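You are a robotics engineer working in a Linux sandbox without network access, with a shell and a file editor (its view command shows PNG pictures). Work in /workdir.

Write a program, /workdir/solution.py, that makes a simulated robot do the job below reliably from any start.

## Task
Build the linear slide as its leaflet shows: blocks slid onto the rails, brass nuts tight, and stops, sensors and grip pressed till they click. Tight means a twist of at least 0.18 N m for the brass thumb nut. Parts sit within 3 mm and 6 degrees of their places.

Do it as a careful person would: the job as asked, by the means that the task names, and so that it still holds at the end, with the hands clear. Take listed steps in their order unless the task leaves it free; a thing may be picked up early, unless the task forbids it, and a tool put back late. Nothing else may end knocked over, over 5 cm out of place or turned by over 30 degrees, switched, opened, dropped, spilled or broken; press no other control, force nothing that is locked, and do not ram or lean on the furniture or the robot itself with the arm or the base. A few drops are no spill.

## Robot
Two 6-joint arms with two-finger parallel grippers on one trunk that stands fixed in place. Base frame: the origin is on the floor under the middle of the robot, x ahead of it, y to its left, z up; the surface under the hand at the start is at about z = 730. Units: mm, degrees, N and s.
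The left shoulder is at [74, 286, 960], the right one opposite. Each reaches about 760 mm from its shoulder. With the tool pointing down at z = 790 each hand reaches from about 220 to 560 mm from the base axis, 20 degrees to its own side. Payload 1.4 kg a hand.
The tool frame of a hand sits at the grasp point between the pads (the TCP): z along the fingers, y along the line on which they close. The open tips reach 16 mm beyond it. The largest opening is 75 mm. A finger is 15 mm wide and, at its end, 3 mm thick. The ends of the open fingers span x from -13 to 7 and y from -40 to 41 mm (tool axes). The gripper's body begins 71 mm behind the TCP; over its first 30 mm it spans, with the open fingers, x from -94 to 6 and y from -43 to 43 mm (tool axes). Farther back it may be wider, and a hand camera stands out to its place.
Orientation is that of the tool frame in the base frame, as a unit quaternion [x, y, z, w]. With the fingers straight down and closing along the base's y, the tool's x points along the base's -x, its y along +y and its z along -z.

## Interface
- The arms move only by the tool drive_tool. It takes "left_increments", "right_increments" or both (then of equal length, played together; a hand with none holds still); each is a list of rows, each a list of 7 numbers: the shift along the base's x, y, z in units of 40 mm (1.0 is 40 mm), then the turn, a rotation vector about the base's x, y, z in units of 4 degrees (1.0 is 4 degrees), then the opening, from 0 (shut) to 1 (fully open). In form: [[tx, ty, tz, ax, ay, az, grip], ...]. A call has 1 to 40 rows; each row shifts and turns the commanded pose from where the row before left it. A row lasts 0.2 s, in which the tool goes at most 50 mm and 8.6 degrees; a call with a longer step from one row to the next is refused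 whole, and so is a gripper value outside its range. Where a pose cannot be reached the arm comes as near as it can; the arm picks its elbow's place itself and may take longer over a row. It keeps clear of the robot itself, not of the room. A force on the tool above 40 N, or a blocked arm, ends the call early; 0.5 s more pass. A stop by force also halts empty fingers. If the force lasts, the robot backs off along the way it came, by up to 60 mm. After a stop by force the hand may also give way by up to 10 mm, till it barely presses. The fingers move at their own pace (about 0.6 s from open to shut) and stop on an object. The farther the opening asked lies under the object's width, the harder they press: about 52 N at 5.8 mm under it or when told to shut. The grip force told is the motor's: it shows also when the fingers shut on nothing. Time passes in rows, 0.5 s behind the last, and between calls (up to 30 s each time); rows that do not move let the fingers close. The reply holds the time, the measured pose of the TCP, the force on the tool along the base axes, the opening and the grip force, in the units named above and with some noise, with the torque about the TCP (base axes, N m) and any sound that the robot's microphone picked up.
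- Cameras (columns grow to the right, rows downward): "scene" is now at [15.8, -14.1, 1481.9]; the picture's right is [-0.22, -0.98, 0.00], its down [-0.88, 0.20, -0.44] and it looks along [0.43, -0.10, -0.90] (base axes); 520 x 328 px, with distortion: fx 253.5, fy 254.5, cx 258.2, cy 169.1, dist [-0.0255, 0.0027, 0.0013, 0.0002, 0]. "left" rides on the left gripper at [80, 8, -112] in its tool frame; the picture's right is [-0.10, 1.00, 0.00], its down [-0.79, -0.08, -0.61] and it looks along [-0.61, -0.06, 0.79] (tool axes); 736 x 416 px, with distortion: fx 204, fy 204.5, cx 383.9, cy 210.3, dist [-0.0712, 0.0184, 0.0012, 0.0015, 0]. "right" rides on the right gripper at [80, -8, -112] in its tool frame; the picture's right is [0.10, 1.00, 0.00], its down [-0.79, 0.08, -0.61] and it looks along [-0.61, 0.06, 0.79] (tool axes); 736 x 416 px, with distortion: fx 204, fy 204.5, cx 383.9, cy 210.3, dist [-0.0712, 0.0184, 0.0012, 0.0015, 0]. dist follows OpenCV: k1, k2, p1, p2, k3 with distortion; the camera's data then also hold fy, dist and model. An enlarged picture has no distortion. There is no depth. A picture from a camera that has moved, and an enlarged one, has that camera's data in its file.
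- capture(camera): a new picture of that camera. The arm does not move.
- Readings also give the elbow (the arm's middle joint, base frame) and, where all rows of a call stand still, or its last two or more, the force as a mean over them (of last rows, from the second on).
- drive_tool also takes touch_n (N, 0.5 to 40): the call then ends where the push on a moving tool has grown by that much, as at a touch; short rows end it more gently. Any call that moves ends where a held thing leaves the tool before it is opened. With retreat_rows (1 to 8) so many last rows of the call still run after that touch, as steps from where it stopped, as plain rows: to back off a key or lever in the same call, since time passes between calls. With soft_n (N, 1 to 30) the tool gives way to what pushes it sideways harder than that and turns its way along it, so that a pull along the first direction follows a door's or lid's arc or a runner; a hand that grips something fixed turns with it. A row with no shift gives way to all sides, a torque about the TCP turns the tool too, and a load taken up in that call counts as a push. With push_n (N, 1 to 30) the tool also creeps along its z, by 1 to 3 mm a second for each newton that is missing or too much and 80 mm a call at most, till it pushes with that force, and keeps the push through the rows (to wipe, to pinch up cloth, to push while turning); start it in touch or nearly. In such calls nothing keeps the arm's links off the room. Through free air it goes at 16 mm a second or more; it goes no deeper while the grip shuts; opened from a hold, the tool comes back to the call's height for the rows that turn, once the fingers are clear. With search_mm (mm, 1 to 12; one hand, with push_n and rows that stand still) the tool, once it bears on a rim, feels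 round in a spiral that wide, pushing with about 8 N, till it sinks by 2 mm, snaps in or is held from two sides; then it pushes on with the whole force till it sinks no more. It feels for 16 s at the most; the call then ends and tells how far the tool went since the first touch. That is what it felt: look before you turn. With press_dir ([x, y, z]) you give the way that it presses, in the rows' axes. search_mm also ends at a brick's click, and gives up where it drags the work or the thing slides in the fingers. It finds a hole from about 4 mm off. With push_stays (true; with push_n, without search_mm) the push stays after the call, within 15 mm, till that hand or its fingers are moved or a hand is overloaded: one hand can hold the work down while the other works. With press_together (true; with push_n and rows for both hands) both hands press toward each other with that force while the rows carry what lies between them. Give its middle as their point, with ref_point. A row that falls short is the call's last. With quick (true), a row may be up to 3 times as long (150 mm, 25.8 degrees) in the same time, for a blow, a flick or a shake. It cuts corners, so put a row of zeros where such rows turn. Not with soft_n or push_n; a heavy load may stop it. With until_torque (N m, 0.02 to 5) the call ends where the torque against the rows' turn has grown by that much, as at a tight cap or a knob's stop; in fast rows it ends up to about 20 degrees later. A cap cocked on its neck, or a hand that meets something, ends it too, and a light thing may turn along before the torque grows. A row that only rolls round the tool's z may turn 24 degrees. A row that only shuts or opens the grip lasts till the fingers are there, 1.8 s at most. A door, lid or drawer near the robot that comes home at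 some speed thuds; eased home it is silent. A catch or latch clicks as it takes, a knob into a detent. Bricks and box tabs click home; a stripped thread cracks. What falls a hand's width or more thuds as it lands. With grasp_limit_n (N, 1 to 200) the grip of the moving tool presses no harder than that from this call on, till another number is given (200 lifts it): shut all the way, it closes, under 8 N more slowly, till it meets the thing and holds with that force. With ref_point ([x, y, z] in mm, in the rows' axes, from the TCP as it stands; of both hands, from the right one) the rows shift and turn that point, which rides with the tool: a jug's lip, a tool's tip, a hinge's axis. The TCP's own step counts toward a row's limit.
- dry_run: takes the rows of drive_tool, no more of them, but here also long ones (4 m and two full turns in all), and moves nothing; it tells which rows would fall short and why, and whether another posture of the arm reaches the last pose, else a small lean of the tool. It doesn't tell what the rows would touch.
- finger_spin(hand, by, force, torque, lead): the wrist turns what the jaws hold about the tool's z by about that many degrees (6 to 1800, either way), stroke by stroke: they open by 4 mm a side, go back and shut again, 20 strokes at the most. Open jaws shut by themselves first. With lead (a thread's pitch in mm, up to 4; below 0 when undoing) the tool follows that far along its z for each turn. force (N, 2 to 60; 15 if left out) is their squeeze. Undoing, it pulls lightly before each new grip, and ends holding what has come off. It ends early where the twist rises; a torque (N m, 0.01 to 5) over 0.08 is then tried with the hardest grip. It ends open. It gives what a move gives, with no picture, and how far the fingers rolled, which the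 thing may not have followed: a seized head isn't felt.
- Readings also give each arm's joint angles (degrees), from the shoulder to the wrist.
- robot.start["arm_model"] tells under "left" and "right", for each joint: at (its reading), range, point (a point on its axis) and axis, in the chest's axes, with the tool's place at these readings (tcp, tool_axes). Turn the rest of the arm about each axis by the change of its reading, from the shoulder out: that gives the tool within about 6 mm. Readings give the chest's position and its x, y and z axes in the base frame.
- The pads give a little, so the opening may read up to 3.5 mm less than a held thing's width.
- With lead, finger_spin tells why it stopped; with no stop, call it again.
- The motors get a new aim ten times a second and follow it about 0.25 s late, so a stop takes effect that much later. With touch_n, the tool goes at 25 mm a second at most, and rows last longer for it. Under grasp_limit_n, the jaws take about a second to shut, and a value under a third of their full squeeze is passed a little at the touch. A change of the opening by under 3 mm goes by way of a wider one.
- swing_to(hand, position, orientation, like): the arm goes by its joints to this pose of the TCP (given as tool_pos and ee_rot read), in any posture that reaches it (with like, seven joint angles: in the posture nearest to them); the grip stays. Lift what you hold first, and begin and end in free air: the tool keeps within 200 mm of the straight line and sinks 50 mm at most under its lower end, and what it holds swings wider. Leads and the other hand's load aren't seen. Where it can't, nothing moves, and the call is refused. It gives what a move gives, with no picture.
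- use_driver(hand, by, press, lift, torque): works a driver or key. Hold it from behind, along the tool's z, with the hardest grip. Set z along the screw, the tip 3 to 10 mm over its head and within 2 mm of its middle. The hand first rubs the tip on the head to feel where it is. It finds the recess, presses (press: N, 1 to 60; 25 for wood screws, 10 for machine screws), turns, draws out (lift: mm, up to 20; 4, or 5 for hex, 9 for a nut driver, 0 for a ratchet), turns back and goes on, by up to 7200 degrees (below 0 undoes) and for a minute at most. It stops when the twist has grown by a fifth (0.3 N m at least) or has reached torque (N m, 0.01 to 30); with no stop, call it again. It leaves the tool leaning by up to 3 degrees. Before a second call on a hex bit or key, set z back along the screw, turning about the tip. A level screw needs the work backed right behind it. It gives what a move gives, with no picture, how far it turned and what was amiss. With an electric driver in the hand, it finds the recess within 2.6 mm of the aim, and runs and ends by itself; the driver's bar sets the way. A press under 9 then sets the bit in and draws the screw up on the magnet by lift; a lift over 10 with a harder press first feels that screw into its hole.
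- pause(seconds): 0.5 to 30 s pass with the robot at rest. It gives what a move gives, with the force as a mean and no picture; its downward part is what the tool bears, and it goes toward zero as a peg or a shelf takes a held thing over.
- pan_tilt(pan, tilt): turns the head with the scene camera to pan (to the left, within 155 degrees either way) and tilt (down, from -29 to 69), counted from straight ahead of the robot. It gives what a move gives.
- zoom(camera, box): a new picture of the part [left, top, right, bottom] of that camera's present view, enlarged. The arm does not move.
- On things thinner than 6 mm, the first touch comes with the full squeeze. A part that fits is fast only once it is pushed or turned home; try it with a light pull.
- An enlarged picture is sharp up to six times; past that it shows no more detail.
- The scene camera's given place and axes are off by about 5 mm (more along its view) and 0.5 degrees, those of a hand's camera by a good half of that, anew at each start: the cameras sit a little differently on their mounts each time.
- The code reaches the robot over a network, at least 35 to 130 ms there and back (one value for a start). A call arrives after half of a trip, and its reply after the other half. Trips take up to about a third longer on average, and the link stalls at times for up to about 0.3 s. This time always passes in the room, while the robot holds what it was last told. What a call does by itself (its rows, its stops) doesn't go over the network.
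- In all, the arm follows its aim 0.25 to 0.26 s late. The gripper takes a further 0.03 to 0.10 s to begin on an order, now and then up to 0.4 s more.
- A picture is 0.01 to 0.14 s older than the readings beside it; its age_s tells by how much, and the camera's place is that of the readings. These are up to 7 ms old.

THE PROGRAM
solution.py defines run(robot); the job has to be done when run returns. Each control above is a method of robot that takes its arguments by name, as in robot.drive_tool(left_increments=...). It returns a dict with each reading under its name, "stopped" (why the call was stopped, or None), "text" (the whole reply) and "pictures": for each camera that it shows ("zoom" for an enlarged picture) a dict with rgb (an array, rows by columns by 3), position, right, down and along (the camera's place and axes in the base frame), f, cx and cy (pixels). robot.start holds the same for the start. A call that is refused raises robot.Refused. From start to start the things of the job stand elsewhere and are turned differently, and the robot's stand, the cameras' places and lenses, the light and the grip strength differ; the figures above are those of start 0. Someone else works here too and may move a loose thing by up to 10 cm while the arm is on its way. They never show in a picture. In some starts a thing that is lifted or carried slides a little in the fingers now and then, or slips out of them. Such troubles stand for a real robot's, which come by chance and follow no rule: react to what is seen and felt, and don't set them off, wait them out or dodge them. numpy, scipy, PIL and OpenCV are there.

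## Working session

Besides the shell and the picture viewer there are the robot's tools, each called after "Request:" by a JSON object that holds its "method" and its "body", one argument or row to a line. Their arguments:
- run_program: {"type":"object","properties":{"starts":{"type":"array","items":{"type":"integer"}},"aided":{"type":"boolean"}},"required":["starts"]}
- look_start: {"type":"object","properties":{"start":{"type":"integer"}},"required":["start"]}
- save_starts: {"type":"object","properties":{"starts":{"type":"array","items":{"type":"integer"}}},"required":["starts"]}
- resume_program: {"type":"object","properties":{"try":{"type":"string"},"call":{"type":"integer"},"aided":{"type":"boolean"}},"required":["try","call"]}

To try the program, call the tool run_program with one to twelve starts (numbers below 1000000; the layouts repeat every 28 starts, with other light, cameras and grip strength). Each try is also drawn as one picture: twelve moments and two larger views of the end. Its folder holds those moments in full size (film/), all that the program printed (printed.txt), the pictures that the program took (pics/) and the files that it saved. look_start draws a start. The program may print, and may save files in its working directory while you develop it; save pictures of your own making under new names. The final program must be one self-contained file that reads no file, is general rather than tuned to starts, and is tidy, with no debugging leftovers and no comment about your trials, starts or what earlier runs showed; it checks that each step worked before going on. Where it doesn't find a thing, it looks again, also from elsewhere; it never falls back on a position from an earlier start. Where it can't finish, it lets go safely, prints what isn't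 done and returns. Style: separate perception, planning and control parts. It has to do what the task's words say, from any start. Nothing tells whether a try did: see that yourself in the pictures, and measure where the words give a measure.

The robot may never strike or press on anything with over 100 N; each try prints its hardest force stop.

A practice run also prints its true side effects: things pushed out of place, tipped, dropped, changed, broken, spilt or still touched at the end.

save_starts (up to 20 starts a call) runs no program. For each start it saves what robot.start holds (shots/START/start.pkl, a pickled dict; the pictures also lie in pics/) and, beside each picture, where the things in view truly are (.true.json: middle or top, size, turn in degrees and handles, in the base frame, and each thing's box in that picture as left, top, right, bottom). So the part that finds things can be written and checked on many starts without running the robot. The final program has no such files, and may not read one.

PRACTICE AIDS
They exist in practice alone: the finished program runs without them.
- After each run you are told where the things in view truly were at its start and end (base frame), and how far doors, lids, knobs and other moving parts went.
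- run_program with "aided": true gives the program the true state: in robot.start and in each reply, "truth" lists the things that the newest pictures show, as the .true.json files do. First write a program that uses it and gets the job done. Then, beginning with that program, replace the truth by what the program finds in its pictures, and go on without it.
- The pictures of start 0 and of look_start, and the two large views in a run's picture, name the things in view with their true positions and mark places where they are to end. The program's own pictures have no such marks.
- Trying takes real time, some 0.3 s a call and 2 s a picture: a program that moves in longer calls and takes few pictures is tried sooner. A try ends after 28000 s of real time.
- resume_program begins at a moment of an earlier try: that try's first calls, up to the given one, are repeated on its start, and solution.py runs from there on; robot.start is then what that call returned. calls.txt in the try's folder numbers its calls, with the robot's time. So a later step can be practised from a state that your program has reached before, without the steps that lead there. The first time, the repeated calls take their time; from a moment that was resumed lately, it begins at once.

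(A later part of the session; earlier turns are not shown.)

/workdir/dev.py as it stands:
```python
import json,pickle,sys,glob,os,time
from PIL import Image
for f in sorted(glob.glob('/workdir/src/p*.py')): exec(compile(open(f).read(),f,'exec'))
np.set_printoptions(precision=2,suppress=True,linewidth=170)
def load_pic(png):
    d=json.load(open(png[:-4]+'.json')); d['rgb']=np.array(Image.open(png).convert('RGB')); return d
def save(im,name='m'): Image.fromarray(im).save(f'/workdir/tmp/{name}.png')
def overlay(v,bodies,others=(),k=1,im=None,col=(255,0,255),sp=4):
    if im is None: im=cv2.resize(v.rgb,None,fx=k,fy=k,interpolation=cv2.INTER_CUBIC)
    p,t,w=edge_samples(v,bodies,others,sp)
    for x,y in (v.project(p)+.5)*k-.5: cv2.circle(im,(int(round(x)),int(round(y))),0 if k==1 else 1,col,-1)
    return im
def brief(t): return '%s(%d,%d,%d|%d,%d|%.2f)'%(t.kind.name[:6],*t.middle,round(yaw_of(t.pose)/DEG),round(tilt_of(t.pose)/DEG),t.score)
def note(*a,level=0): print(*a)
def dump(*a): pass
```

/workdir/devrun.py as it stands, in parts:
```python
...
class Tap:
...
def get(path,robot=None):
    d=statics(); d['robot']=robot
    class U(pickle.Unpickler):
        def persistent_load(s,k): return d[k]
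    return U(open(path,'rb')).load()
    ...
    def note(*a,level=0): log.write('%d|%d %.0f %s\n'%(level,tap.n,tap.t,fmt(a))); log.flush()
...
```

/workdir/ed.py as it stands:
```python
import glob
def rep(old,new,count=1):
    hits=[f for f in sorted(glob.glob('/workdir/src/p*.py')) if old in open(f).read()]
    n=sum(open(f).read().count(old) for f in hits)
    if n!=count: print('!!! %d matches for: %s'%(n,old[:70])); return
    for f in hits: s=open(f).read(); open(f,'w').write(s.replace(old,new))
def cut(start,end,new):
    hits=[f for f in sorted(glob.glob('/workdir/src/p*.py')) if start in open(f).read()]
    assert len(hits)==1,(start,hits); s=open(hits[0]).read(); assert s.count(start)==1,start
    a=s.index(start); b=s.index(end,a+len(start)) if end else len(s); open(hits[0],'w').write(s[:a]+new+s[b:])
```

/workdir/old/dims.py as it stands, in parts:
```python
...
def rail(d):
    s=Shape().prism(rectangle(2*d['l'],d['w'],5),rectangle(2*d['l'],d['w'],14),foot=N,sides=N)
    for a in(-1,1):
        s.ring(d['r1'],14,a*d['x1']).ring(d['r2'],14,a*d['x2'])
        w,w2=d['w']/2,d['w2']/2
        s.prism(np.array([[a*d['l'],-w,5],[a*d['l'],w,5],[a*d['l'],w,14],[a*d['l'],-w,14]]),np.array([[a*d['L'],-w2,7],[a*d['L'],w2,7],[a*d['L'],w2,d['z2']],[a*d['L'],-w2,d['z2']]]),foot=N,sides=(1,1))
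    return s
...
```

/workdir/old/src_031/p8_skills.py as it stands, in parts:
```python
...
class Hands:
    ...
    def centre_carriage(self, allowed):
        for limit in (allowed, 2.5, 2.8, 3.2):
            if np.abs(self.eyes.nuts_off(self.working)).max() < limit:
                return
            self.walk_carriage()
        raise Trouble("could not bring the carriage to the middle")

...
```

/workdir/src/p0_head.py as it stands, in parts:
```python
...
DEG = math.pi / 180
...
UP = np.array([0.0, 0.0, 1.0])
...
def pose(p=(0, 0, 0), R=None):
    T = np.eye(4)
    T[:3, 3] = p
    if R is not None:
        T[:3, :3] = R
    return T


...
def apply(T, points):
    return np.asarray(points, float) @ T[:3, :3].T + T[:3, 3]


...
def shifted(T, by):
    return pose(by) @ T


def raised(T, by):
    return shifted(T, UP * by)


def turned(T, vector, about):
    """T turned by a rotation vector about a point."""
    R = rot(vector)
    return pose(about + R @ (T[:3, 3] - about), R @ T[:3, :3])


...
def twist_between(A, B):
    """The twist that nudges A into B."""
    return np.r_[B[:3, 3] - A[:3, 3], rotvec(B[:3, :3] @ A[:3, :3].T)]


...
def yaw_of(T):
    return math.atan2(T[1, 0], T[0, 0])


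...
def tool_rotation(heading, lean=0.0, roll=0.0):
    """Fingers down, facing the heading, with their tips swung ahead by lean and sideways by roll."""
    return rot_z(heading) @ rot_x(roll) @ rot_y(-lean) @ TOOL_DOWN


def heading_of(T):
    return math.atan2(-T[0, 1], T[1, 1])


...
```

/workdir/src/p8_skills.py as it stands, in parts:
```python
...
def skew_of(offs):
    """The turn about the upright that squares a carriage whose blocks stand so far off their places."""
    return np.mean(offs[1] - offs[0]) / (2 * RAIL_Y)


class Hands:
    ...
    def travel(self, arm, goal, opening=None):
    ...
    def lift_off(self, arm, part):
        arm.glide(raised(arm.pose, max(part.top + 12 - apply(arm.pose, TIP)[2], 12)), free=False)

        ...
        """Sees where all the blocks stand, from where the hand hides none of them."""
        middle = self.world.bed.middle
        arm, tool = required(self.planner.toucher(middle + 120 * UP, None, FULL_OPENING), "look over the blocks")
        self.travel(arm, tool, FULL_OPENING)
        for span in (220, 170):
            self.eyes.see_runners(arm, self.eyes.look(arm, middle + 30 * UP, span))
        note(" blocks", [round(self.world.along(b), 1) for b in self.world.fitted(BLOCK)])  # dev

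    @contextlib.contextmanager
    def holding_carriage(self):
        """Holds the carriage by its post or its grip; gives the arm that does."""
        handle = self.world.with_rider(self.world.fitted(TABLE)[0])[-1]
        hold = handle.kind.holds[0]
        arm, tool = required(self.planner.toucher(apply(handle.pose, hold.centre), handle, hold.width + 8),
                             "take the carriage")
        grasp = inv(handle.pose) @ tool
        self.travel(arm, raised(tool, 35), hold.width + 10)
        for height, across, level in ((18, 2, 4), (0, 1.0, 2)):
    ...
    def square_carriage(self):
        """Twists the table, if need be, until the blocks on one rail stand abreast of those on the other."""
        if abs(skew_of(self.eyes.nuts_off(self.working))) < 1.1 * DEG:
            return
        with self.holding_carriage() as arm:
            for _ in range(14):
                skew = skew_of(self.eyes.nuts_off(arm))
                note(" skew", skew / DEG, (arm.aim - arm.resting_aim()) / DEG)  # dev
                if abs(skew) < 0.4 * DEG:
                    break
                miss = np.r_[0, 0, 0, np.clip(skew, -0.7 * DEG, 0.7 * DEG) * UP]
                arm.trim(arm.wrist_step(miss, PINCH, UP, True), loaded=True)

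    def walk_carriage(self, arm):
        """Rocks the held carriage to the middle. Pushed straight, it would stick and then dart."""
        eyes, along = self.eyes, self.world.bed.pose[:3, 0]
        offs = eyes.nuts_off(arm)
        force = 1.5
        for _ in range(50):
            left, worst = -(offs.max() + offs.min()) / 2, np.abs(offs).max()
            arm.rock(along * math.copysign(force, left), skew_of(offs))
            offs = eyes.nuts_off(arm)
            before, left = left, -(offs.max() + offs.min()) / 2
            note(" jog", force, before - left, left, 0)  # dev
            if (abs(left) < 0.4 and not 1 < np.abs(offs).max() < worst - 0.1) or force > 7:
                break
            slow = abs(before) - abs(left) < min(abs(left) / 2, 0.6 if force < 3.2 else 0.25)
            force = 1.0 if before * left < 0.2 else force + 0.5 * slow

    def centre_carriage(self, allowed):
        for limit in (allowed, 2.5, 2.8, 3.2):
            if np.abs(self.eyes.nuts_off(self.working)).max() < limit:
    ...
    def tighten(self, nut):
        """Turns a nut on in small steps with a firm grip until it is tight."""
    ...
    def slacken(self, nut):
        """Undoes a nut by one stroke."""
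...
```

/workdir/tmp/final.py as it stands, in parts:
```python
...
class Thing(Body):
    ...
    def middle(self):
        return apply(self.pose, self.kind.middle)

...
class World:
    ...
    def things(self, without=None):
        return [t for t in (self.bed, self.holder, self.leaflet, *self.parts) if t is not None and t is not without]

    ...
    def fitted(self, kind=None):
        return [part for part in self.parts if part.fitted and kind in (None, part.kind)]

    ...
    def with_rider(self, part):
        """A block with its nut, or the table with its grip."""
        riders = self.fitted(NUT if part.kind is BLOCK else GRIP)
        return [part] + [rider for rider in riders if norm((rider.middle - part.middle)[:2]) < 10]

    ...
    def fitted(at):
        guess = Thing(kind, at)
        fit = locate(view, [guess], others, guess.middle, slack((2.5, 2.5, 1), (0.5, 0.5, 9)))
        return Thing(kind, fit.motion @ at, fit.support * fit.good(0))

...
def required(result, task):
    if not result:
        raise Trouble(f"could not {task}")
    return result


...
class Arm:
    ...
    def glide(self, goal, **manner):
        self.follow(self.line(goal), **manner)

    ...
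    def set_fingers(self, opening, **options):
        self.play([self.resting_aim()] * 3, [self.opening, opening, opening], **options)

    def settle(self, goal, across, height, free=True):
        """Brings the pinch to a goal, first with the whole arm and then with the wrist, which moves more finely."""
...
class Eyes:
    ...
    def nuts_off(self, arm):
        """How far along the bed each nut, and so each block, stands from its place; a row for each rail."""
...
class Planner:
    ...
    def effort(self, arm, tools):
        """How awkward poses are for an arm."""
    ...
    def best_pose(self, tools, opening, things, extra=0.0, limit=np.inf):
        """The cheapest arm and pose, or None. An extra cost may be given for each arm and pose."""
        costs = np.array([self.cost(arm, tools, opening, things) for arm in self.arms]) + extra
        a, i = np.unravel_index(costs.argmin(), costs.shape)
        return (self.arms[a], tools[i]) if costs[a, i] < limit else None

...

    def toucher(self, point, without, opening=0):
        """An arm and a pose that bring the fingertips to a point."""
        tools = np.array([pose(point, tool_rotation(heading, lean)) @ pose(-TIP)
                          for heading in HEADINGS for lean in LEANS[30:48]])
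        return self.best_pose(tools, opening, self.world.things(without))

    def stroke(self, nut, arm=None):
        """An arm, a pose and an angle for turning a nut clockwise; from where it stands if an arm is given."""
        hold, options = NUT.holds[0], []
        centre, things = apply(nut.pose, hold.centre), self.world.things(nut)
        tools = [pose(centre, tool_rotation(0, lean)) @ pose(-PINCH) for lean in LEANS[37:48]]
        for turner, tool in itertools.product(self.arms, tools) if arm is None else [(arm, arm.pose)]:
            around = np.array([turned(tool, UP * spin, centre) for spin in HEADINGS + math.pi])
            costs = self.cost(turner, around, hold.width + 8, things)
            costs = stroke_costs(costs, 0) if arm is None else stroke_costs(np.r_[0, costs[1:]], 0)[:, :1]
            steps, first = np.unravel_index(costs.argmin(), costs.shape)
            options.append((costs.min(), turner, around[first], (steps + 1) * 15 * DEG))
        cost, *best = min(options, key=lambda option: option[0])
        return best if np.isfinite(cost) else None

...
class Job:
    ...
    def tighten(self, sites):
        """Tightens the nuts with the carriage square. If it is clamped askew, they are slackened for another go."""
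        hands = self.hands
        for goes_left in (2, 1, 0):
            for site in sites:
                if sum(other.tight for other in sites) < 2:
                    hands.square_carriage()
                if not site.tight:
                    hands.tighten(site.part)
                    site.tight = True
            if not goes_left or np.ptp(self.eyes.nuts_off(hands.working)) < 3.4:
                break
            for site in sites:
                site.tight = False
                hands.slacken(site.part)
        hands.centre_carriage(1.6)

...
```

Request:
{"method": "resume_program", "body": {
  "try": "031_start18",
  "call": 1153
}}

```text
start 18: the program ran to its end; ended at 2080 s after 182 calls; force stops 0; side effects: none; picture: runs/034_start18/film.png
truly, at the start (base frame, mm): slide bed middle [505.0, 28.0, 742.0], turned -90.0 degrees; slide rail middle [374.0, -41.0, 737.0], turned 85.0 degrees; slide rail middle [281.0, 73.0, 737.0], turned -93.0 degrees; runner block middle [565.0, -260.0, 751.0], turned -83.0 degrees; runner block middle [577.0, -368.0, 751.0], turned 29.0 degrees; runner block middle [508.0, -212.0, 751.0], turned -91.0 degrees; runner block middle [500.0, -320.0, 751.0], turned 1.0 degrees; slide table middle [557.0, 285.0, 748.0], turned 128.0 degrees; white scale bar middle [385.0, 282.0, 737.0], turned -117.0 degrees; brass thumb nut middle [625.0, -173.0, 737.0], turned 179.0 degrees; red end stop middle [363.0, 94.0, 749.0], turned -95.0 degrees; brass thumb nut middle [356.0, -227.0, 737.0], turned -144.0 degrees; red end stop middle [306.0, -222.0, 749.0], turned -74.0 degrees; brass thumb nut middle [339.0, -335.0, 737.0], turned 171.0 degrees; red end stop middle [279.0, -104.0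, 749.0], turned -137.0 degrees; brass thumb nut middle [329.0, -276.0, 737.0], turned -175.0 degrees
truly, at the end (base frame, mm): slide bed middle [505.0, 28.0, 742.0], turned -90.0 degrees; slide rail middle [541.0, 28.0, 751.0], turned 90.0 degrees; slide rail middle [469.0, 28.0, 751.0], turned -90.0 degrees; runner block middle [470.0, -3.0, 767.0], turned 90.0 degrees; runner block middle [541.0, 1.0, 767.0], turned 90.0 degrees; runner block middle [469.0, 54.0, 767.0], turned -90.0 degrees; slide table middle [505.0, 28.0, 786.0], turned 93.0 degrees; white scale bar middle [385.0, 282.0, 737.0], turned -117.0 degrees; brass thumb nut middle [541.0, 1.0, 784.0], turned -13.0 degrees; red end stop middle [541.0, -58.0, 755.0], turned -109.0 degrees; brass thumb nut middle [541.0, 58.0, 784.0], turned -37.0 degrees; red end stop middle [469.0, 114.0, 755.0], turned -75.0 degrees; brass thumb nut middle [469.0, 54.0, 784.0], turned 87.0 degrees; red end stop middle [541.0, 114.0, 755.0], turned -92.0 degrees; brass thumb nut middle [470.0, -3.0, 783.0], turned -116.0 degrees; red end stop middle [469.0, -58.0, 755.0], turned -120.0 degrees
calls 1335 sim 2080 real 342
```

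```bash
cd /workdir; ./L $(ls runs | tail -1) 0 9000 'steer|square|strokes|TROUBLE|TARGET' | cut -d' ' -f3- | awk '$1=="square"{s=$0;next}{print $0 "  |" s} END{print s}' | cut -c1-140
```

```text
strokes right 20.00 105.00 135.00  |
TARGET 0  |
steer -4.32 [-0.05 0.0 0.0 0.0 -0.0 0.0] 3.39  |square [4.57 4.08 -0.4 -0.8] 2.6 3.01
steer -4.29 [-0.04 0.0 0.0 -0.8 1.0 0.0] 3.31  |square [4.53 4.05 -0.5 -0.8] 2.6 2.97
steer -4.40 [0.1 0.03 -0. -1.0 1.4 -0.0] 3.42  |square [4.65 4.15 -0.3 -0.7] 2.7 2.99
steer -4.38 [0.08 0.0 0. -1.2 1.7 -0.0] 3.41  |square [4.62 4.13 -0.4 -0.8] 2.7 2.98
steer -4.29 [0.03 -0.0 0.0 -1.4 2.1 0.] 3.37  |square [4.55 4.04 -0.4 -0.8] 2.6 2.96
steer -4.28 [0.05 -0.0 0.0 -1.6 2.5 -0.0] 3.36  |square [4.53 4.03 -0.4 -0.8] 2.6 2.95
steer -4.19 [0.05 -0.0 0.0 -1.8 2.8 0.0] 3.25  |square [4.44 3.94 -0.4 -0.8] 2.5 2.90
steer -2.15 [0.07 -0.0 0.1 -1.9 2.6 0.0] 1.46  |square [2.34 1.96 -0.9 -1.1] 1.1 2.09
steer -2.13 [0.03 -0.0 0.0 -2.0 2.9 0.0] 1.39  |square [2.3 1.97 -0.89 -1.1] 1.1 2.07
steer -2.14 [0.05 -0.0 0.1 -2.2 3.3 0.0] 1.39  |square [2.3 1.97 -0.87 -1.0] 1.1 2.06
steer -2.04 [0.09 -0.0 0.1 -2.4 3.5 0.0] 1.32  |square [2.22 1.87 -0.9 -1.1] 1.1 2.05
steer -1.78 [0.2 -0.06 0.1 -2.6 3.4 0.] 1.00  |square [2.02 1.54 -1.0 -1.2] 0.8 1.94
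steer -1.64 [0.2 -0.06 0.1 -2.7 3.7 0.0] 0.96  |square [1.84 1.45 -1.0 -1.2] 0.8 1.89
steer -1.74 [0.19 -0.0 0.1 -2.9 4.1 0.0] 1.04  |square [1.97 1.52 -1.0 -1.2] 0.8 1.89
steer -1.52 [0.24 -0.0 0.0 -3.1 4.3 0.0] 0.78  |square [1.72 1.32 -1.1 -1.2] 0.7 1.86
steer -1.36 [0.31 -0.0 0.1 -3.2 4.5 0.0] 0.56  |square [1.56 1.15 -1.2 -1.3] 0.5 1.82
TARGET 3  |square [1.56 1.15 -1.2 -1.3] 0.5 1.82
steer 1.54 [0.12 -0.0 0.1 -0.2 0.1 -0.0] 0.75  |square [1.64 1.28 -1.0 -1.2] 0.7 1.80
steer 1.55 [0.08 -0.0 0.0 0.9 -0.9 -0.0] 0.74  |square [1.63 1.27 -1.1 -1.2] 0.6 1.83
steer 1.52 [0.05 -0.0 0.1 1. -1.2 -0.0] 0.77  |square [1.66 1.31 -1.0 -1.2] 0.7 1.82
steer 1.38 [0. -0.05 0.1 1.1 -1.4 -0.0] 0.86  |square [1.81 1.43 -0.9 -1.1] 0.7 1.82
steer 1.47 [0.04 -0.0 0.1 1.2 -1.8 -0.0] 0.79  |square [1.72 1.34 -1.0 -1.2] 0.7 1.82
steer 1.45 [-0.05 -0.0 0.1 1.3 -1.9 -0.0] 0.83  |square [1.75 1.35 -0.9 -1.1] 0.7 1.81
steer 1.35 [-0.07 -0.0 0.1 1.5 -1.9 -0.0] 0.90  |square [1.83 1.47 -0.8 -1.0] 0.8 1.80
steer 1.41 [0.03 -0.0 0.1 1.7 -2.2 -0.1] 0.86  |square [1.76 1.42 -1.0 -1.1] 0.8 1.81
steer 1.39 [-0.03 -0.0 0.1 1.9 -2.4 -0.0] 0.85  |square [1.81 1.42 -0.9 -1.0] 0.8 1.78
steer 1.33 [-0.02 -0.0 0.2 2.0 -2.6 -0.0] 0.92  |square [1.85 1.48 -0.9 -1.0] 0.8 1.79
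steer 1.33 [-0.17 -0.0 0.2 2.0 -2.5 -0.0] 0.98  |square [1.79 1.54 -0.9 -1.0] 0.9 1.78
steer -0.23 [-0.2 -0.11 0.3 1.9 -2.4 -0.1] 2.45  |square [3.43 3.03 -0.0 -0.3] 2.3 1.81
TARGET 0  |square [3.43 3.03 -0.0 -0.3] 2.3 1.81
steer -3.08 [-0.08 -0.0 0.0 0.1 -0.2 -0.0] 2.25  |square [3.34 2.82 -0.2 -0.5] 2.1 1.82
steer -3.12 [-0.13 0. 0.0 -0.7 1.0 -0.] 2.25  |square [3.38 2.86 -0.2 -0.5] 2.2 1.84
steer -3.23 [-0.03 -0.0 0.0 -0.9 1.3 -0.0] 2.36  |square [3.48 2.98 -0.0 -0.4] 2.3 1.81
steer -3.18 [-0.13 -0.0 0.0 -1.1 1.7 -0.] 2.32  |square [3.43 2.93 -0.1 -0.5] 2.2 1.82
steer -3.08 [-0.18 -0.0 0.1 -1.3 2.1 0.0] 2.21  |square [3.32 2.85 -0.1 -0.5] 2.2 1.80
steer -3.03 [-0.12 -0.0 0.1 -1.5 2.4 0.0] 2.22  |square [3.23 2.83 -0.1 -0.5] 2.2 1.78
steer -3.05 [-0.12 -0.0 0.1 -1.7 2.7 -0.0] 2.22  |square [3.31 2.79 -0.2 -0.5] 2.1 1.80
steer -3.00 [-0.13 -0.0 0.1 -1.9 3.0 -0.0] 2.16  |square [3.26 2.73 -0.2 -0.6] 2.1 1.82
steer -2.94 [-0.07 -0.0 0.1 -2.1 3.2 0.0] 2.10  |square [3.21 2.68 -0.2 -0.6] 2.0 1.76
steer -2.84 [-0.07 -0.0 0.1 -2.2 3.4 0.0] 2.02  |square [3.07 2.61 -0.3 -0.6] 2.0 1.75
steer -2.89 [-0.04 -0.0 0.1 -2.4 3.7 0.0] 2.04  |square [3.13 2.65 -0.2 -0.6] 2.0 1.76
steer -2.77 [0.08 -0.0 0.1 -2.6 3.7 0.0] 1.92  |square [3.03 2.51 -0.2 -0.7] 1.9 1.74
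steer -2.72 [0.15 -0.0 0.1 -2.8 3.9 0.0] 1.91  |square [2.93 2.51 -0.3 -0.7] 1.9 1.75
steer -2.71 [0.17 -0.0 0.1 -3.0 4.1 0.0] 1.92  |square [2.94 2.48 -0.4 -0.8] 1.9 1.76
steer -2.70 [0.2 -0.1 0.15 -3.2 4.4 0.] 1.86  |square [2.96 2.44 -0.3 -0.7] 1.9 1.73
steer -2.56 [0.26 -0.1 0.1 -3.4 4.5 0.0] 1.78  |square [2.82 2.3 -0.37 -0.8] 1.8 1.69
strokes left 30.00 30.00 120.00  |square [2.26 2.64 -0.4 -0.7] 1.8 1.76
TARGET 0  |square [2.26 2.64 -0.4 -0.7] 1.8 1.76
steer 0.21 [-0.22 0.1 -0.0 0.0 -0.0 0.0] -60.56  |square [2.7 4.23 -0.29 -0.1] 1.6 2.05
TARGET -3  |square [2.7 4.23 -0.29 -0.1] 1.6 2.05
steer -2.77 [-0.08 0.0 -0.0 0.0 0.0 0.0] -60.58  |square [2.67 4.2 -0.32 -0.1] 1.6 2.04
steer -2.85 [-0.07 0.0 0.0 0.9 1.2 0.0] -60.57  |square [2.75 4.32 -0.1 -0.1] 1.6 2.06
steer -2.81 [-0.11 0.0 -0.0 1.1 1.6 0.] -60.58  |square [2.78 4.29 -0.2 -0.1] 1.6 2.09
steer -2.80 [-0.08 0.0 -0.0 1.2 1.9 0.0] -60.57  |square [2.78 4.31 -0.2 -0.1] 1.6 2.09
steer -2.79 [-0.12 0.0 -0.0 1.4 2.3 0.0] -60.58  |square [2.79 4.32 -0.3 -0.1] 1.6 2.11
steer -2.79 [-0.09 0.0 -0.1 1.6 2.6 -0.] -60.59  |square [2.82 4.35 -0.2 -0.1] 1.6 2.13
steer -2.86 [-0.1 0.04 -0.0 1.7 3.0 0.0] -60.55  |square [2.86 4.39 -0.2 -0.0] 1.7 2.12
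steer -2.81 [-0.08 0.0 -0.0 1.8 3.4 -0.] -60.59  |square [2.84 4.36 -0.2 -0.1] 1.6 2.14
steer -2.71 [0.04 0.0 -0.1 2.0 3.4 0.] -60.72  |square [2.76 4.24 -0.3 -0.2] 1.5 2.11
steer -2.76 [0.04 0.0 -0.1 2.1 3.8 -0.0] -60.66  |square [2.79 4.22 -0.3 -0.1] 1.5 2.10
steer -2.71 [0.05 0.0 -0.2 2.2 4.1 -0.2] -60.81  |square [2.84 4.23 -0.4 -0.1] 1.4 2.23
steer -2.52 [0.16 0.0 -0.2 2.5 4.0 -0.1] -61.09  |square [2.62 4.04 -0.6 -0.3] 1.2 2.27
steer -2.51 [0.19 0.0 -0.3 2.6 4.3 -0.1] -61.06  |square [2.68 4.12 -0.7 -0.2] 1.2 2.29
steer -2.50 [0.21 0.0 -0.2 2.8 4.6 -0.1] -61.13  |square [2.67 4.1 -0.77 -0.2] 1.2 2.36
steer -2.02 [0.22 0.0 -0.2 2.8 4.8 -0.1] -62.05  |square [2.67 3.86 -1.6 -0.2] 0.7 2.91
steer -1.97 [0.23 0.0 -0.2 2.9 5.1 -0.1] -62.11  |square [2.6 3.84 -1.71 -0.3] 0.6 2.91
TARGET 0  |square [2.6 3.84 -1.71 -0.3] 0.6 2.91
steer 1.80 [0.06 0.0 -0.0 0.3 0.1 -0.] -63.06  |square [2.3 3.03 -2.72 -0.8] -0.2 3.09
steer 1.82 [-0. 0.02 -0.0 -0.8 -1.1 -0.] -63.06  |square [2.33 3.01 -2.7 -0.9] -0.2 3.09
steer 1.78 [-0.07 0.0 -0.0 -1.0 -1.3 0.0] -63.06  |square [2.31 3.04 -2.7 -0.8] -0.2 3.07
steer 1.82 [-0.07 0.0 -0.0 -1.1 -1.6 0.0] -63.04  |square [2.27 3.03 -2.7 -0.9] -0.2 3.08
steer 1.72 [-0.11 0.0 -0.0 -1.2 -1.8 0.] -62.97  |square [2.3 3.04 -2.65 -0.8] -0.2 3.04
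steer 1.82 [-0.12 0.0 -0.0 -1.4 -2.0 0.0] -62.93  |square [2.2 3.02 -2.71 -0.9] -0.2 3.10
steer 1.74 [-0.18 0.0 -0.0 -1.5 -2.2 0.0] -62.79  |square [2.29 3.04 -2.5 -0.9] -0.2 3.07
steer 1.66 [-0.18 0.0 -0.0 -1.6 -2.4 0.1] -62.76  |square [2.28 3.02 -2.5 -0.8] -0.1 3.03
steer 1.68 [-0.21 0.0 -0.0 -1.8 -2.7 0.1] -62.76  |square [2.27 2.99 -2.5 -0.8] -0.2 3.03
steer 1.71 [-0.23 0.0 -0.0 -1.9 -2.9 0.1] -62.75  |square [2.25 2.99 -2.5 -0.8] -0.2 3.01
steer 1.62 [-0.32 0.0 -0.0 -2.1 -3.0 0.0] -62.64  |square [2.33 3.1 -2.46 -0.7] -0.1 3.07
steer 1.58 [-0.28 0.1 -0.0 -2.2 -3.2 0.1] -62.55  |square [2.4 3.22 -2.47 -0.6] -0.0 3.10
steer 1.49 [-0.26 0.1 -0.0 -2.4 -3.4 0.1] -62.23  |square [2.4 3.14 -2.2 -0.79] -0.1 3.11
steer 1.40 [-0.38 0.1 -0.0 -2.4 -3.3 0.1] -62.03  |square [2.44 3.23 -2.0 -0.7] -0.0 3.11
steer 1.35 [-0.4 0.14 0.0 -2.6 -3.5 0.3] -61.76  |square [2.44 3.2 -1.96 -0.7] -0.0 3.11
steer 1.30 [-0.41 0.1 -0.0 -2.6 -3.8 0.3] -61.56  |square [2.46 3.16 -1.8 -0.7] -0.1 3.14
square [2.29 2.86 -1.8 -1.0] -0.3 3.02
```

```bash
cd /workdir; grep -n "def tool_rotation" -A5 src/p0_head.py; grep -n "def turned" -A4 src/p0_head.py; cat > tmp/e.py <<'E'
from ed import *
cut('''    def toucher(self''','''    def stroke(self''','''    def toucher(self, point, without, opening=0, headings=HEADINGS, leans=LEANS[30:48]):
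        """An arm and a pose that bring the fingertips to a point."""
        tools = np.array([pose(point, tool_rotation(heading, lean)) @ pose(-TIP)
                          for heading in headings for lean in leans])
        return self.best_pose(tools, opening, self.world.things(without))

    def wrench(self, table):
        """An arm and a pose in which each of the open fingers stands between the two nuts of one rail."""
        headings = yaw_of(self.world.bed.pose) + np.array([0, math.pi])
        return self.toucher(apply(table.pose, (0, 0, TABLE_TOP + 6)), None, FULL_OPENING, headings, LEANS[38:44])

''')
cut('''    @contextlib.contextmanager
    def holding_carriage''','''        force = 1.5
''','''    def reach_carriage(self, arm, tool, opening):
        """Brings a hand down to a pose on the carriage; gives that pose as it turns out to be."""
        table = self.world.fitted(TABLE)[0]
        offset = shifted(tool, -table.middle)
        self.travel(arm, raised(tool, 35), opening)
        for height, across, level in ((18, 2, 4), (0, 1.0, 2)):
            self.eyes.nuts_off(arm)
            arm.settle(shifted(offset, table.middle + height * UP), across, level)
        return shifted(offset, table.middle)

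    def square_carriage(self):
        """Twists a skew table, with the open fingers as a wrench, until the blocks on both rails stand abreast."""
        skew, angle = skew_of(self.eyes.nuts_off(self.working)), 0.0
        if abs(skew) < 1.2 * DEG:
            return
        table = self.world.fitted(TABLE)[0]
        arm, tool = required(self.planner.wrench(table), "square the carriage")
        note("wrench", arm.hand, -math.asin(tool[2, 0]) / DEG, heading_of(tool) / DEG)  # dev
        tool = self.reach_carriage(arm, tool, FULL_OPENING)
        for _ in range(30):
            angle = math.copysign(max(angle * np.sign(skew), 7 * DEG) + DEG, skew)
            arm.glide(turned(tool, UP * angle, apply(tool, TIP)), pace=4.0, free=False)
            skew = skew_of(self.eyes.nuts_off(arm))
            note(" skew", angle / DEG, skew / DEG, twist_between(tool @ pose(TIP), arm.pose @ pose(TIP)) * (1, 1, 1, 57, 57, 57))  # dev
            if abs(skew) < 0.5 * DEG or abs(angle) > 26 * DEG:
                break
        arm.glide(tool, free=False)
        self.lift_off(arm, table)

    def walk_carriage(self):
        """Takes the carriage by its post and rocks it to the middle. Pushed straight, it would stick and then dart."""
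        world, eyes = self.world, self.eyes
        handle, along = world.with_rider(world.fitted(TABLE)[0])[-1], world.bed.pose[:3, 0]
        hold = handle.kind.holds[0]
        arm, tool = required(self.planner.toucher(apply(handle.pose, hold.centre), handle, hold.width + 8),
                             "take the carriage")
        self.reach_carriage(arm, tool, hold.width + 10)
        arm.set_fingers(0)
        offs = eyes.nuts_off(arm)
''')
rep('''            force = 1.0 if before * left < 0.2 else force + 0.5 * slow
''','''            force = 1.0 if before * left < 0.2 else force + 0.5 * slow
        arm.set_fingers(hold.width + 10)
        self.lift_off(arm, handle)
''')
rep('''            with self.holding_carriage() as arm:
                self.walk_carriage(arm)
''','''            self.walk_carriage()
''')
E
PYTHONPATH=. python tmp/e.py; cat > tmp/hook.py <<'E'
from dev import *
import dev
def hook(job):
    h,w,e=job.hands,job.world,job.eyes
    real=dev.skew_of
    for target in (0,-2,0,2,0):
        dev.note('TARGET',target)
        dev.skew_of=lambda o:real(o)+target*DEG
        h.square_carriage()
        e.nuts_off(h.working)
E
cat > c28.py <<'E'
from dev import *
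import devrun
for d in sorted(glob.glob('runs/03[01]_*')):
    job=devrun.get(sorted(glob.glob(d+'/v/state*.pkl'))[-1]); w=job.world; p=job.hands.planner; p.mishaps=[]
    if not w.fitted(TABLE): continue
    w.parts=[t for t in w.parts if t.kind not in (GRIP,BLUE,YELLOW,BAR)]
    r=p.wrench(w.fitted(TABLE)[0])
    if not r: print(d,w.bed.middle,None); continue
    arm,T=r
    print(d,w.bed.middle,arm.hand,round(-math.asin(T[2,0])/DEG),round(heading_of(T)/DEG),p.effort(arm,np.array([turned(T,UP*a*DEG,apply(T,TIP)) for a in(-20,0,20)])))
E
OMP_NUM_THREADS=1 python c28.py
```

```text
139:def tool_rotation(heading, lean=0.0, roll=0.0):
140-    """Fingers down, facing the heading, with their tips swung ahead by lean and sideways by roll."""
141-    return rot_z(heading) @ rot_x(roll) @ rot_y(-lean) @ TOOL_DOWN
142-
143-
144-def heading_of(T):
96:def turned(T, vector, about):
97-    """T turned by a rotation vector about a point."""
98-    R = rot(vector)
99-    return pose(about + R @ (T[:3, 3] - about), R @ T[:3, :3])
100-
runs/030_start10 [400.43  30.01 737.  ] right 15 89 [0.03 0.09 0.18]
runs/030_start11 [508.7  127.75 737.  ] left 15 -89 [0.32 0.2  0.1 ]
runs/030_start14 [501.71  32.41 737.  ] left 20 -90 [1.77 0.29 0.13]
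runs/030_start17 [509.88 -19.7  737.  ] right 25 90 [0.25 0.36 3.13]
runs/030_start19 [497.17 -20.63 737.  ] right 20 90 [0.12 0.22 1.35]
runs/030_start2 [460.38 -25.92 737.  ] right 15 90 [0.06 0.13 0.44]
runs/030_start8 [411.08 -71.21 737.  ] right 15 90 [0.06 0.14 0.24]
runs/030_start9 [450.53 -14.94 737.  ] right 15 90 [0.06 0.13 0.23]
runs/031_start12 [512.91 124.17 737.  ] left 15 -90 [0.31 0.19 0.1 ]
runs/031_start13 [404.52 -67.28 737.  ] left 15 -90 [0.25 0.08 0.03]
runs/031_start15 [401.66 -38.32 737.  ] left 15 -90 [0.18 0.09 0.03]
runs/031_start16 [410.02  28.31 737.  ] right 15 90 [0.03 0.09 0.18]
runs/031_start18 [508.01  31.28 737.  ] left 20 -90 [2.09 0.35 0.13]
runs/031_start20 [404.72  72.24 737.  ] left 15 -90 [0.25 0.14 0.06]
runs/031_start21 [451.44  80.24 737.  ] left 15 -90 [0.27 0.16 0.07]
runs/031_start22 [451.09 134.2  737.  ] left 15 -90 [0.29 0.18 0.09]
runs/031_start23 [409.97 -27.28 737.  ] left 15 -90 [0.19 0.1  0.04]
runs/031_start26 [494.69 -14.22 737.  ] left 25 -82 [0.97 0.3  0.21]
```

Request:
{"method": "resume_program", "body": {
  "try": "031_start18",
  "call": 1153
}}

```text
start 18: the program ran to its end; ended at 2041 s after 109 calls; force stops 0; side effects: none; picture: runs/035_start18/film.png
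truly, at the start (base frame, mm): slide bed middle [505.0, 28.0, 742.0], turned -90.0 degrees; slide rail middle [374.0, -41.0, 737.0], turned 85.0 degrees; slide rail middle [281.0, 73.0, 737.0], turned -93.0 degrees; runner block middle [565.0, -260.0, 751.0], turned -83.0 degrees; runner block middle [577.0, -368.0, 751.0], turned 29.0 degrees; runner block middle [508.0, -212.0, 751.0], turned -91.0 degrees; runner block middle [500.0, -320.0, 751.0], turned 1.0 degrees; slide table middle [557.0, 285.0, 748.0], turned 128.0 degrees; white scale bar middle [385.0, 282.0, 737.0], turned -117.0 degrees; brass thumb nut middle [625.0, -173.0, 737.0], turned 179.0 degrees; red end stop middle [363.0, 94.0, 749.0], turned -95.0 degrees; brass thumb nut middle [356.0, -227.0, 737.0], turned -144.0 degrees; red end stop middle [306.0, -222.0, 749.0], turned -74.0 degrees; brass thumb nut middle [339.0, -335.0, 737.0], turned 171.0 degrees; red end stop middle [279.0, -104.0, 749.0], turned -137.0 degrees; brass thumb nut middle [329.0, -276.0, 737.0], turned -175.0 degrees
truly, at the end (base frame, mm): slide bed middle [505.0, 28.0, 742.0], turned -90.0 degrees; slide rail middle [541.0, 28.0, 751.0], turned 90.0 degrees; slide rail middle [469.0, 28.0, 751.0], turned -91.0 degrees; runner block middle [469.0, -3.0, 767.0], turned 88.0 degrees; runner block middle [541.0, -2.0, 767.0], turned 89.0 degrees; runner block middle [470.0, 56.0, 767.0], turned -91.0 degrees; runner block middle [541.0, 57.0, 767.0], turned 90.0 degrees; slide table middle [505.0, 27.0, 786.0], turned 91.0 degrees; white scale bar middle [385.0, 282.0, 737.0], turned -117.0 degrees; brass thumb nut middle [541.0, -2.0, 784.0], turned -46.0 degrees; red end stop middle [541.0, -58.0, 755.0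], turned -109.0 degrees; brass thumb nut middle [541.0, 57.0, 784.0], turned -35.0 degrees; red end stop middle [470.0, 114.0, 755.0], turned -75.0 degrees; brass thumb nut middle [470.0, 56.0, 784.0], turned 130.0 degrees; red end stop middle [541.0, 114.0, 755.0], turned -92.0 degrees; brass thumb nut middle [469.0, -3.0, 783.0], turned -117.0 degrees
calls 1262 sim 2039 real 241
```

```bash
cd /workdir; ./L $(ls runs | tail -1) 0 9000 'skew|square|wrench|TROUBLE|TARGET' | cut -d' ' -f3- | awk '$1=="square"{s=$0;next}{print $0 "  |" s} END{print s}' | sed 's/square//' | cut -c1-140
```

```text
TARGET 0  |
wrench left 25.00 -89.95  | [3.02 5.76 0.6 -0.4] 2.5 3.11
skew -8.00 -3.19 [1.8 -0.1 2.2 -0.4 -0.4 -6.8]  | [3.76 4.55 -0.2 0.5] 2.2 3.12
skew -9.00 -2.69 [1.6 -0.4 2.3 -0.5 -0.4 -8.0]  | [3.37 4.19 -0.2 1.] 2.0 2.70
skew -10.00 -2.29 [1.5 -0.4 2.2 -0.3 -0.4 -9.0]  | [2.77 3.58 -0.3 0.8] 1.6 2.22
skew -11.00 -2.48 [1.5 -0.6 2.4 -0.4 -0.4 -9.5]  | [2.75 3.52 -0.2 0.2] 1.7 2.21
skew -12.00 -2.25 [1.5 -0.6 2.3 -0.3 -0.3 -9.9]  | [2.58 3.39 -0.1 0.4] 1.6 1.92
skew -13.00 -2.07 [1.3 -0.5 2.2 -0.2 0.1 -10.2]  | [2.48 3.29 -0. 0.5] 1.6 1.70
skew -14.00 -1.96 [1.1 -0.5 2.2 -0.2 0.1 -10.4]  | [2.36 3.3 0.06 0.6] 1.6 1.59
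skew -15.00 -1.96 [1.2 -0.4 2.4 -0.1 0.4 -10.6]  | [2.26 3.4 0.07 0.6] 1.6 1.56
skew -16.00 -1.77 [1.2 -0.2 2.8 -0.0 0.8 -11.0]  | [2.28 3.4 0.34 0.8] 1.7 1.41
skew -17.00 -1.64 [1.1 -0.3 2.9 -0.2 1.0 -11.2]  | [2.18 3.43 0.4 1.0] 1.8 1.28
skew -18.00 -1.65 [1.2 -0.0 3.2 -0.1 1.4 -11.5]  | [2.2 3.48 0.5 1.04] 1.8 1.29
skew -19.00 -1.61 [1.3 -0.0 3.4 -0.0 1.4 -11.7]  | [2.19 3.58 0.6 1.1] 1.9 1.26
skew -20.00 -1.56 [1.4 0.0 3.5 -0.0 1.6 -11.9]  | [2.15 3.49 0.6 1.1] 1.8 1.21
skew -21.00 -1.47 [1.5 0. 3.6 -0.1 1.7 -12.0]  | [2.16 3.62 0.8 1.2] 1.9 1.15
skew -22.00 -1.48 [2.0 0. 3.6 -0.0 1.8 -12.2]  | [2.17 3.58 0.7 1.2] 2.0 1.17
skew -23.00 -1.63 [11.7 0.3 6.3 -0.4 -2.3 -22.3]  | [2.39 3.45 -0.0 1.8] 1.6 1.45
skew -24.00 -1.59 [11.4 0.3 6.7 -0.3 -2.5 -23.5]  | [2.35 3.42 -0.0 1.7] 1.6 1.42
skew -25.00 -1.57 [11.1 0.2 7.1 -0.3 -2.6 -24.4]  | [2.25 3.45 -0.0 1.7] 1.6 1.42
skew -26.00 -1.56 [10.7 -0.1 7.7 -0.3 -2.4 -25.4]  | [2.3 3.42 0.01 1.8] 1.7 1.39
TARGET -2  | [1.98 3.22 -0.0 2.0] 1.5 1.35
wrench left 25.00 -89.95  | [1.96 3.23 -0.0 1.9] 1.5 1.36
skew -8.00 -3.70 [1.2 -0.0 0.5 -0.1 -0.1 -7.7]  | [2.27 3. 0.3 0.69] 1.5 1.38
skew -9.00 -3.72 [1.0 -0.7 0.6 -0.4 -0.1 -8.6]  | [2.25 3. 0.26 0.6] 1.5 1.39
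skew -10.00 -3.60 [0.8 -1.2 0.7 -0.4 -0.2 -9.5]  | [2.21 2.8 0.28 0.7] 1.5 1.36
skew -11.00 -3.57 [0.8 -1.2 0.8 -0.3 -0.1 -9.8]  | [2.11 2.88 0.3 0.7] 1.5 1.31
skew -12.00 -3.68 [0.8 -1.1 1.1 -0.2 0.2 -10.1]  | [2.13 3.14 0.3 0.7] 1.5 1.31
skew -13.00 -3.55 [0.8 -1.0 1.1 -0.2 0.2 -10.2]  | [2.03 2.88 0.3 0.7] 1.5 1.25
skew -14.00 -3.51 [0.8 -0.9 1.3 -0.1 0.5 -10.5]  | [2. 2.91 0.32 0.7] 1.5 1.23
skew -15.00 -3.53 [0.9 -0.7 1.5 -0.2 0.8 -10.8]  | [1.92 2.99 0.2 0.7] 1.5 1.19
skew -16.00 -3.47 [0.9 -0.7 1.6 -0.3 1.0 -11.]  | [1.94 2.93 0.3 0.8] 1.5 1.14
skew -17.00 -3.38 [0.9 -0.6 1.7 -0.2 1.2 -11.1]  | [1.9 2.82 0.41 0.8] 1.5 1.11
skew -18.00 -3.40 [0.9 -0.5 1.9 -0.2 1.4 -11.3]  | [1.87 2.92 0.4 0.8] 1.5 1.08
skew -19.00 -3.48 [1.0 -0.4 2.2 -0.1 1.7 -11.6]  | [1.88 3.1 0.38 0.8] 1.5 1.10
skew -20.00 -3.39 [1.0 -0.4 2.3 -0.1 1.8 -11.7]  | [1.9 3.18 0.57 1.0] 1.6 1.04
skew -21.00 -3.40 [1.1 -0.2 2.5 -0.0 2.1 -12.0]  | [1.88 3.15 0.5 0.9] 1.6 1.02
skew -22.00 -3.30 [1.1 -0.2 2.8 -0.0 2.5 -12.2]  | [1.9 3.29 0.76 1.1] 1.8 1.00
skew -23.00 -3.08 [1.0 -0.0 3.0 -0.0 2.7 -12.5]  | [1.79 3.08 0.8 1.2] 1.8 0.86
skew -24.00 -3.10 [1.2 -0.0 3.2 -0. 2.8 -12.7]  | [1.83 3.24 0.9 1.3] 1.9 0.88
skew -25.00 -3.22 [1.4 0.0 3.4 0.0 3.0 -12.9]  | [1.88 3.39 0.8 1.3] 1.8 0.94
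skew -26.00 -3.17 [1.7 0.1 3.5 0.0 3.1 -13.1]  | [1.73 3.27 0.8 1.2] 1.8 0.89
TARGET 0  | [1.37 2.56 -0.3 1.7] 1.0 1.10
TARGET 2  | [1.3 2.42 -0.39 1.5] 0.9 1.08
TARGET 0  | [1.21 2.34 -0.4 1.5] 0.9 1.09
 [1.18 2.27 -0.5 1.4] 0.8 1.10
```

```bash
cd /workdir; cat > tmp/e.py <<'E'
from ed import *
rep('''            if abs(skew) < 0.5 * DEG or abs(angle) > 26 * DEG:
                break
''','''            clamped = abs(twist_between(tool, arm.pose)[5] - angle) > 5 * DEG
            if abs(skew) < 0.5 * DEG or abs(angle) > 20 * DEG or clamped:
                break
''')
rep('''            for site in sites:
                if sum(other.tight for other in sites) < 2:
                    hands.square_carriage()
''','''            if not any(site.tight for site in sites):
                hands.square_carriage()
            for site in sites:
''')
E
PYTHONPATH=. python tmp/e.py; cat > tmp/hook.py <<'E'
from dev import *
import dev
def hook(job):
    h,w,e=job.hands,job.world,job.eyes
    real=dev.skew_of
    for n in w.fitted(NUT): h.slacken(n)
    for target in (0,-2,0,2,0):
        dev.note('TARGET',target)
        dev.skew_of=lambda o:real(o)+target*DEG
        h.square_carriage()
        e.nuts_off(h.working)
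    dev.skew_of=real
    job.tighten([s for s in job.sites if s.kind is NUT])
E
```

```text
(no output)
```

Request:
{"method": "resume_program", "body": {
  "try": "031_start18",
  "call": 1153
}}

```text
start 18: the program ran to its end; ended at 2365 s after 333 calls; force stops 0; side effects: none; picture: runs/036_start18/film.png
truly, at the start (base frame, mm): slide bed middle [505.0, 28.0, 742.0], turned -90.0 degrees; slide rail middle [374.0, -41.0, 737.0], turned 85.0 degrees; slide rail middle [281.0, 73.0, 737.0], turned -93.0 degrees; runner block middle [565.0, -260.0, 751.0], turned -83.0 degrees; runner block middle [577.0, -368.0, 751.0], turned 29.0 degrees; runner block middle [508.0, -212.0, 751.0], turned -91.0 degrees; runner block middle [500.0, -320.0, 751.0], turned 1.0 degrees; slide table middle [557.0, 285.0, 748.0], turned 128.0 degrees; white scale bar middle [385.0, 282.0, 737.0], turned -117.0 degrees; brass thumb nut middle [625.0, -173.0, 737.0], turned 179.0 degrees; red end stop middle [363.0, 94.0, 749.0], turned -95.0 degrees; brass thumb nut middle [356.0, -227.0, 737.0], turned -144.0 degrees; red end stop middle [306.0, -222.0, 749.0], turned -74.0 degrees; brass thumb nut middle [339.0, -335.0, 737.0], turned 171.0 degrees; red end stop middle [279.0, -104.0, 749.0], turned -137.0 degrees; brass thumb nut middle [329.0, -276.0, 737.0], turned -175.0 degrees
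truly, at the end (base frame, mm): slide bed middle [505.0, 28.0, 742.0], turned -90.0 degrees; slide rail middle [541.0, 28.0, 751.0], turned 90.0 degrees; slide rail middle [469.0, 28.0, 751.0], turned -90.0 degrees; runner block middle [469.0, -1.0, 767.0], turned 90.0 degrees; runner block middle [541.0, -2.0, 767.0], turned 90.0 degrees; runner block middle [469.0, 57.0, 767.0], turned -91.0 degrees; runner block middle [540.0, 56.0, 767.0], turned 90.0 degrees; slide table middle [505.0, 27.0, 786.0], turned 90.0 degrees; white scale bar middle [385.0, 282.0, 737.0], turned -117.0 degrees; brass thumb nut middle [541.0, -2.0, 783.0], turned -159.0 degrees; red end stop middle [541.0, -58.0, 755.0], turned -109.0 degrees; brass thumb nut middle [540.0, 56.0, 783.0], turned -95.0 degrees; red end stop middle [469.0, 114.0, 755.0], turned -75.0 degrees; brass thumb nut middle [469.0, 57.0, 783.0], turned -96.0 degrees; red end stop middle [541.0, 114.0, 755.0], turned -92.0 degrees; brass thumb nut middle [469.0, -1.0, 783.0], turned -128.0 degrees
calls 1486 sim 2365 real 696
```

```bash
cd /workdir; ./L $(ls runs | tail -1) 0 9000 'skew|square|wrench|TROUBLE|TARGET|pop' | cut -d' ' -f3- | awk '$1=="square"{s=$0;next}{print $1,$2,$3,$NF "  |" s} END{print s}' | sed 's/square//' | cut -c1-140; ./N $(ls runs | tail -1) | tail -6
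```

```text
TARGET 0  0  |
wrench left 25.00 -89.95  | [2.86 4.58 -0.3 -0.2] 1.9 2.41
skew -8.00 -2.50 -7.2]  | [4.1 3.3 0.27 0.86] 1.7 2.32
skew -9.00 -2.16 -8.1]  | [4.01 3.53 0.6 1.4] 1.9 2.21
skew -10.00 -2.02 -9.0]  | [3.48 3.2 0.34 1.2] 1.7 2.08
skew -11.00 -2.06 -10.0]  | [3.44 3.06 0.6 0.6] 1.8 1.88
skew -12.00 -1.40 -11.]  | [2.83 2.57 0.9 0.9] 1.6 1.11
skew -13.00 -1.00 -11.4]  | [2.46 2.22 1.0 1.1] 1.5 0.73
skew -14.00 -0.33 -12.2]  | [2.03 1.76 1.4 1.5] 1.5 0.05
TARGET -2  -2  | [1.72 2.22 1.4 3.0] 1.6 -0.15
wrench left 25.00 -89.95  | [1.64 2.04 1.4 3.0] 1.6 -0.16
skew -8.00 -2.17 -7.6]  | [1.99 1.64 1.6 1.5] 1.4 -0.15
skew -9.00 -2.21 -9.0]  | [2.01 1.7 1.61 1.5] 1.5 -0.11
skew -10.00 -2.22 -9.9]  | [1.97 1.67 1.5 1.5] 1.4 -0.09
skew -11.00 -2.20 -10.6]  | [1.9 1.64 1.53 1.5] 1.4 -0.09
skew -12.00 -2.08 -10.8]  | [1.81 1.5 1.55 1.5] 1.4 -0.19
skew -13.00 -1.48 -11.5]  | [1.08 0.84 1.5 1.6] 1.1 -0.80
skew -14.00 -0.43 -12.6]  | [-0.09 -0.26 1.7 1.8] 0.6 -1.91
TARGET 0  0  | [-0.45 0.12 1.6 3.4] 0.7 -2.09
wrench left 20.00 -89.95  | [-0.48 0.12 1.6 3.5] 0.6 -2.13
skew 8.00 1.77 7.6]  | [-0.25 -0.39 1.8 1.9] 0.6 -2.08
skew 9.00 1.77 8.9]  | [-0.32 -0.37 1.8 1.9] 0.6 -2.07
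skew 10.00 2.20 9.8]  | [-0.4 -0.52 1.79 2.8] 0.5 -2.09
skew 11.00 2.12 9.9]  | [-0.2 -0.29 1.88 2.9] 0.7 -2.05
skew 12.00 1.39 10.8]  | [0.34 0.19 1.4 2.5] 0.7 -1.30
skew 13.00 0.48 11.4]  | [0.58 0.36 1.0 1.1] 0.6 -0.72
TARGET 2  2  | [0.43 1. 0.85 2.6] 0.8 -0.66
wrench left 25.00 -89.95  | [0.42 0.43 0.8 2.7] 0.8 -0.66
skew 8.00 2.34 7.5]  | [0.76 0.28 1.0 0.8] 0.4 -0.63
skew 9.00 2.40 8.7]  | [0.7 0.21 1.01 0.9] 0.4 -0.70
skew 10.00 2.41 9.8]  | [0.71 0.1 1.02 0.8] 0.4 -0.67
skew 11.00 2.41 10.6]  | [0.79 0.21 1.1 0.9] 0.4 -0.67
skew 12.00 2.28 10.9]  | [0.68 0.15 0.8 0.6] 0.3 -0.56
skew 13.00 1.72 11.7]  | [0.84 0.28 0.3 0.0] 0.1 0.05
skew 14.00 1.47 11.9]  | [0.93 0.34 0.0 -0.1] 0.0 0.29
skew 15.00 0.80 12.8]  | [1.49 0.94 -0.1 -0.3] 0.2 0.95
skew 16.00 0.19 14.0]  | [2.4 1.9 -0.5 0.25] 0.61 2.08
TARGET 0  0  | [2.26 2.62 -1.1 0.5] 0.6 2.37
wrench left 20.00 -89.95  | [2.28 2.11 -1.1 0.4] 0.6 2.40
skew -8.00 -2.68 -8.0]  | [2.4 2.2 -1.12 -1.01] 0.5 2.43
skew -9.00 -2.71 -8.4]  | [2.52 2.35 -1.0 -0.9] 0.6 2.42
skew -10.00 -2.33 -8.9]  | [2.11 1.87 -1.0 -0.8] 0.4 2.09
skew -11.00 -1.40 -9.9]  | [1.44 1.26 -0.4 -0.3] 0.4 1.15
skew -12.00 -0.64 -10.7]  | [0.85 0.83 -0.0 0.1] 0.3 0.30
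skew -13.00 0.04 -11.4]  | [0.05 0.14 0.0 0.2] -0.0 -0.40
 [-0.76 0.25 -0.0 1.6] 0.4 -0.46
1203 sq 1203:2.864.58-0.3-0.2 1214:4.013.530.61.4 1222:2.462.221.01.1 1231:1.572.211.33.0 1241:1.971.671.51.5 1249:-0.09-0.261.71.8 1258:-0.410.041.62.0 1267:-0.2-0.291.882.9 1275:0.420.430.82.7 1286:0.70.211.010.9 1294:0.840.280.30.0 1303:2.262.62-1.10.5 1317:2.42.2-1.12-1.01 1325:0.850.83-0.00.1
1331 S l 10/180: g1.26 12:.02 24:.05 36:.04 48:.03 60:.05 72:.04 84:.04 96:.07 108:.02 120:.05 132:.03 144:.04 156:.01 168:.02 180:.02 g0.52 12:.05 24:.08 36:.03 48:.03 60:.03 72:.08 84:.10 96:.25 101:.32 106:.40
1370 S l 30/120: g0.00 12:0.00 24:.06 36:.01 48:0.03 60:0.04 72:0.02 84:.00 96:0.04 108:0.04 120:.00 g-0.22 12:.02 24:.15 29:.19 34:.23 39:.33 44:.34 49:.31 54:.41
1401 S l 20/135: g0.23 12:.00 24:.04 36:.02 48:.02 60:.03 72:.06 84:.04 96:.14 101:.18 106:.26 111:.31 116:.40
1420 S l 35/90: g-0.02 12:.06 24:.02 36:.03 48:.03 60:.03 72:.02 84:.03 g-0.05 12:0.02 24:.01 36:0.01 48:0.02 60:.01 72:.01 84:.07 g-0.34 12:.03 24:.01 36:.03 48:.13 60:.30 65:.30 70:.35 75:.43
1462 sq 1462:-2.89-1.38-1.00.3 1473:-2.68-1.5-1.35-0.2 1481:-1.54-0.48-0.80.2
```

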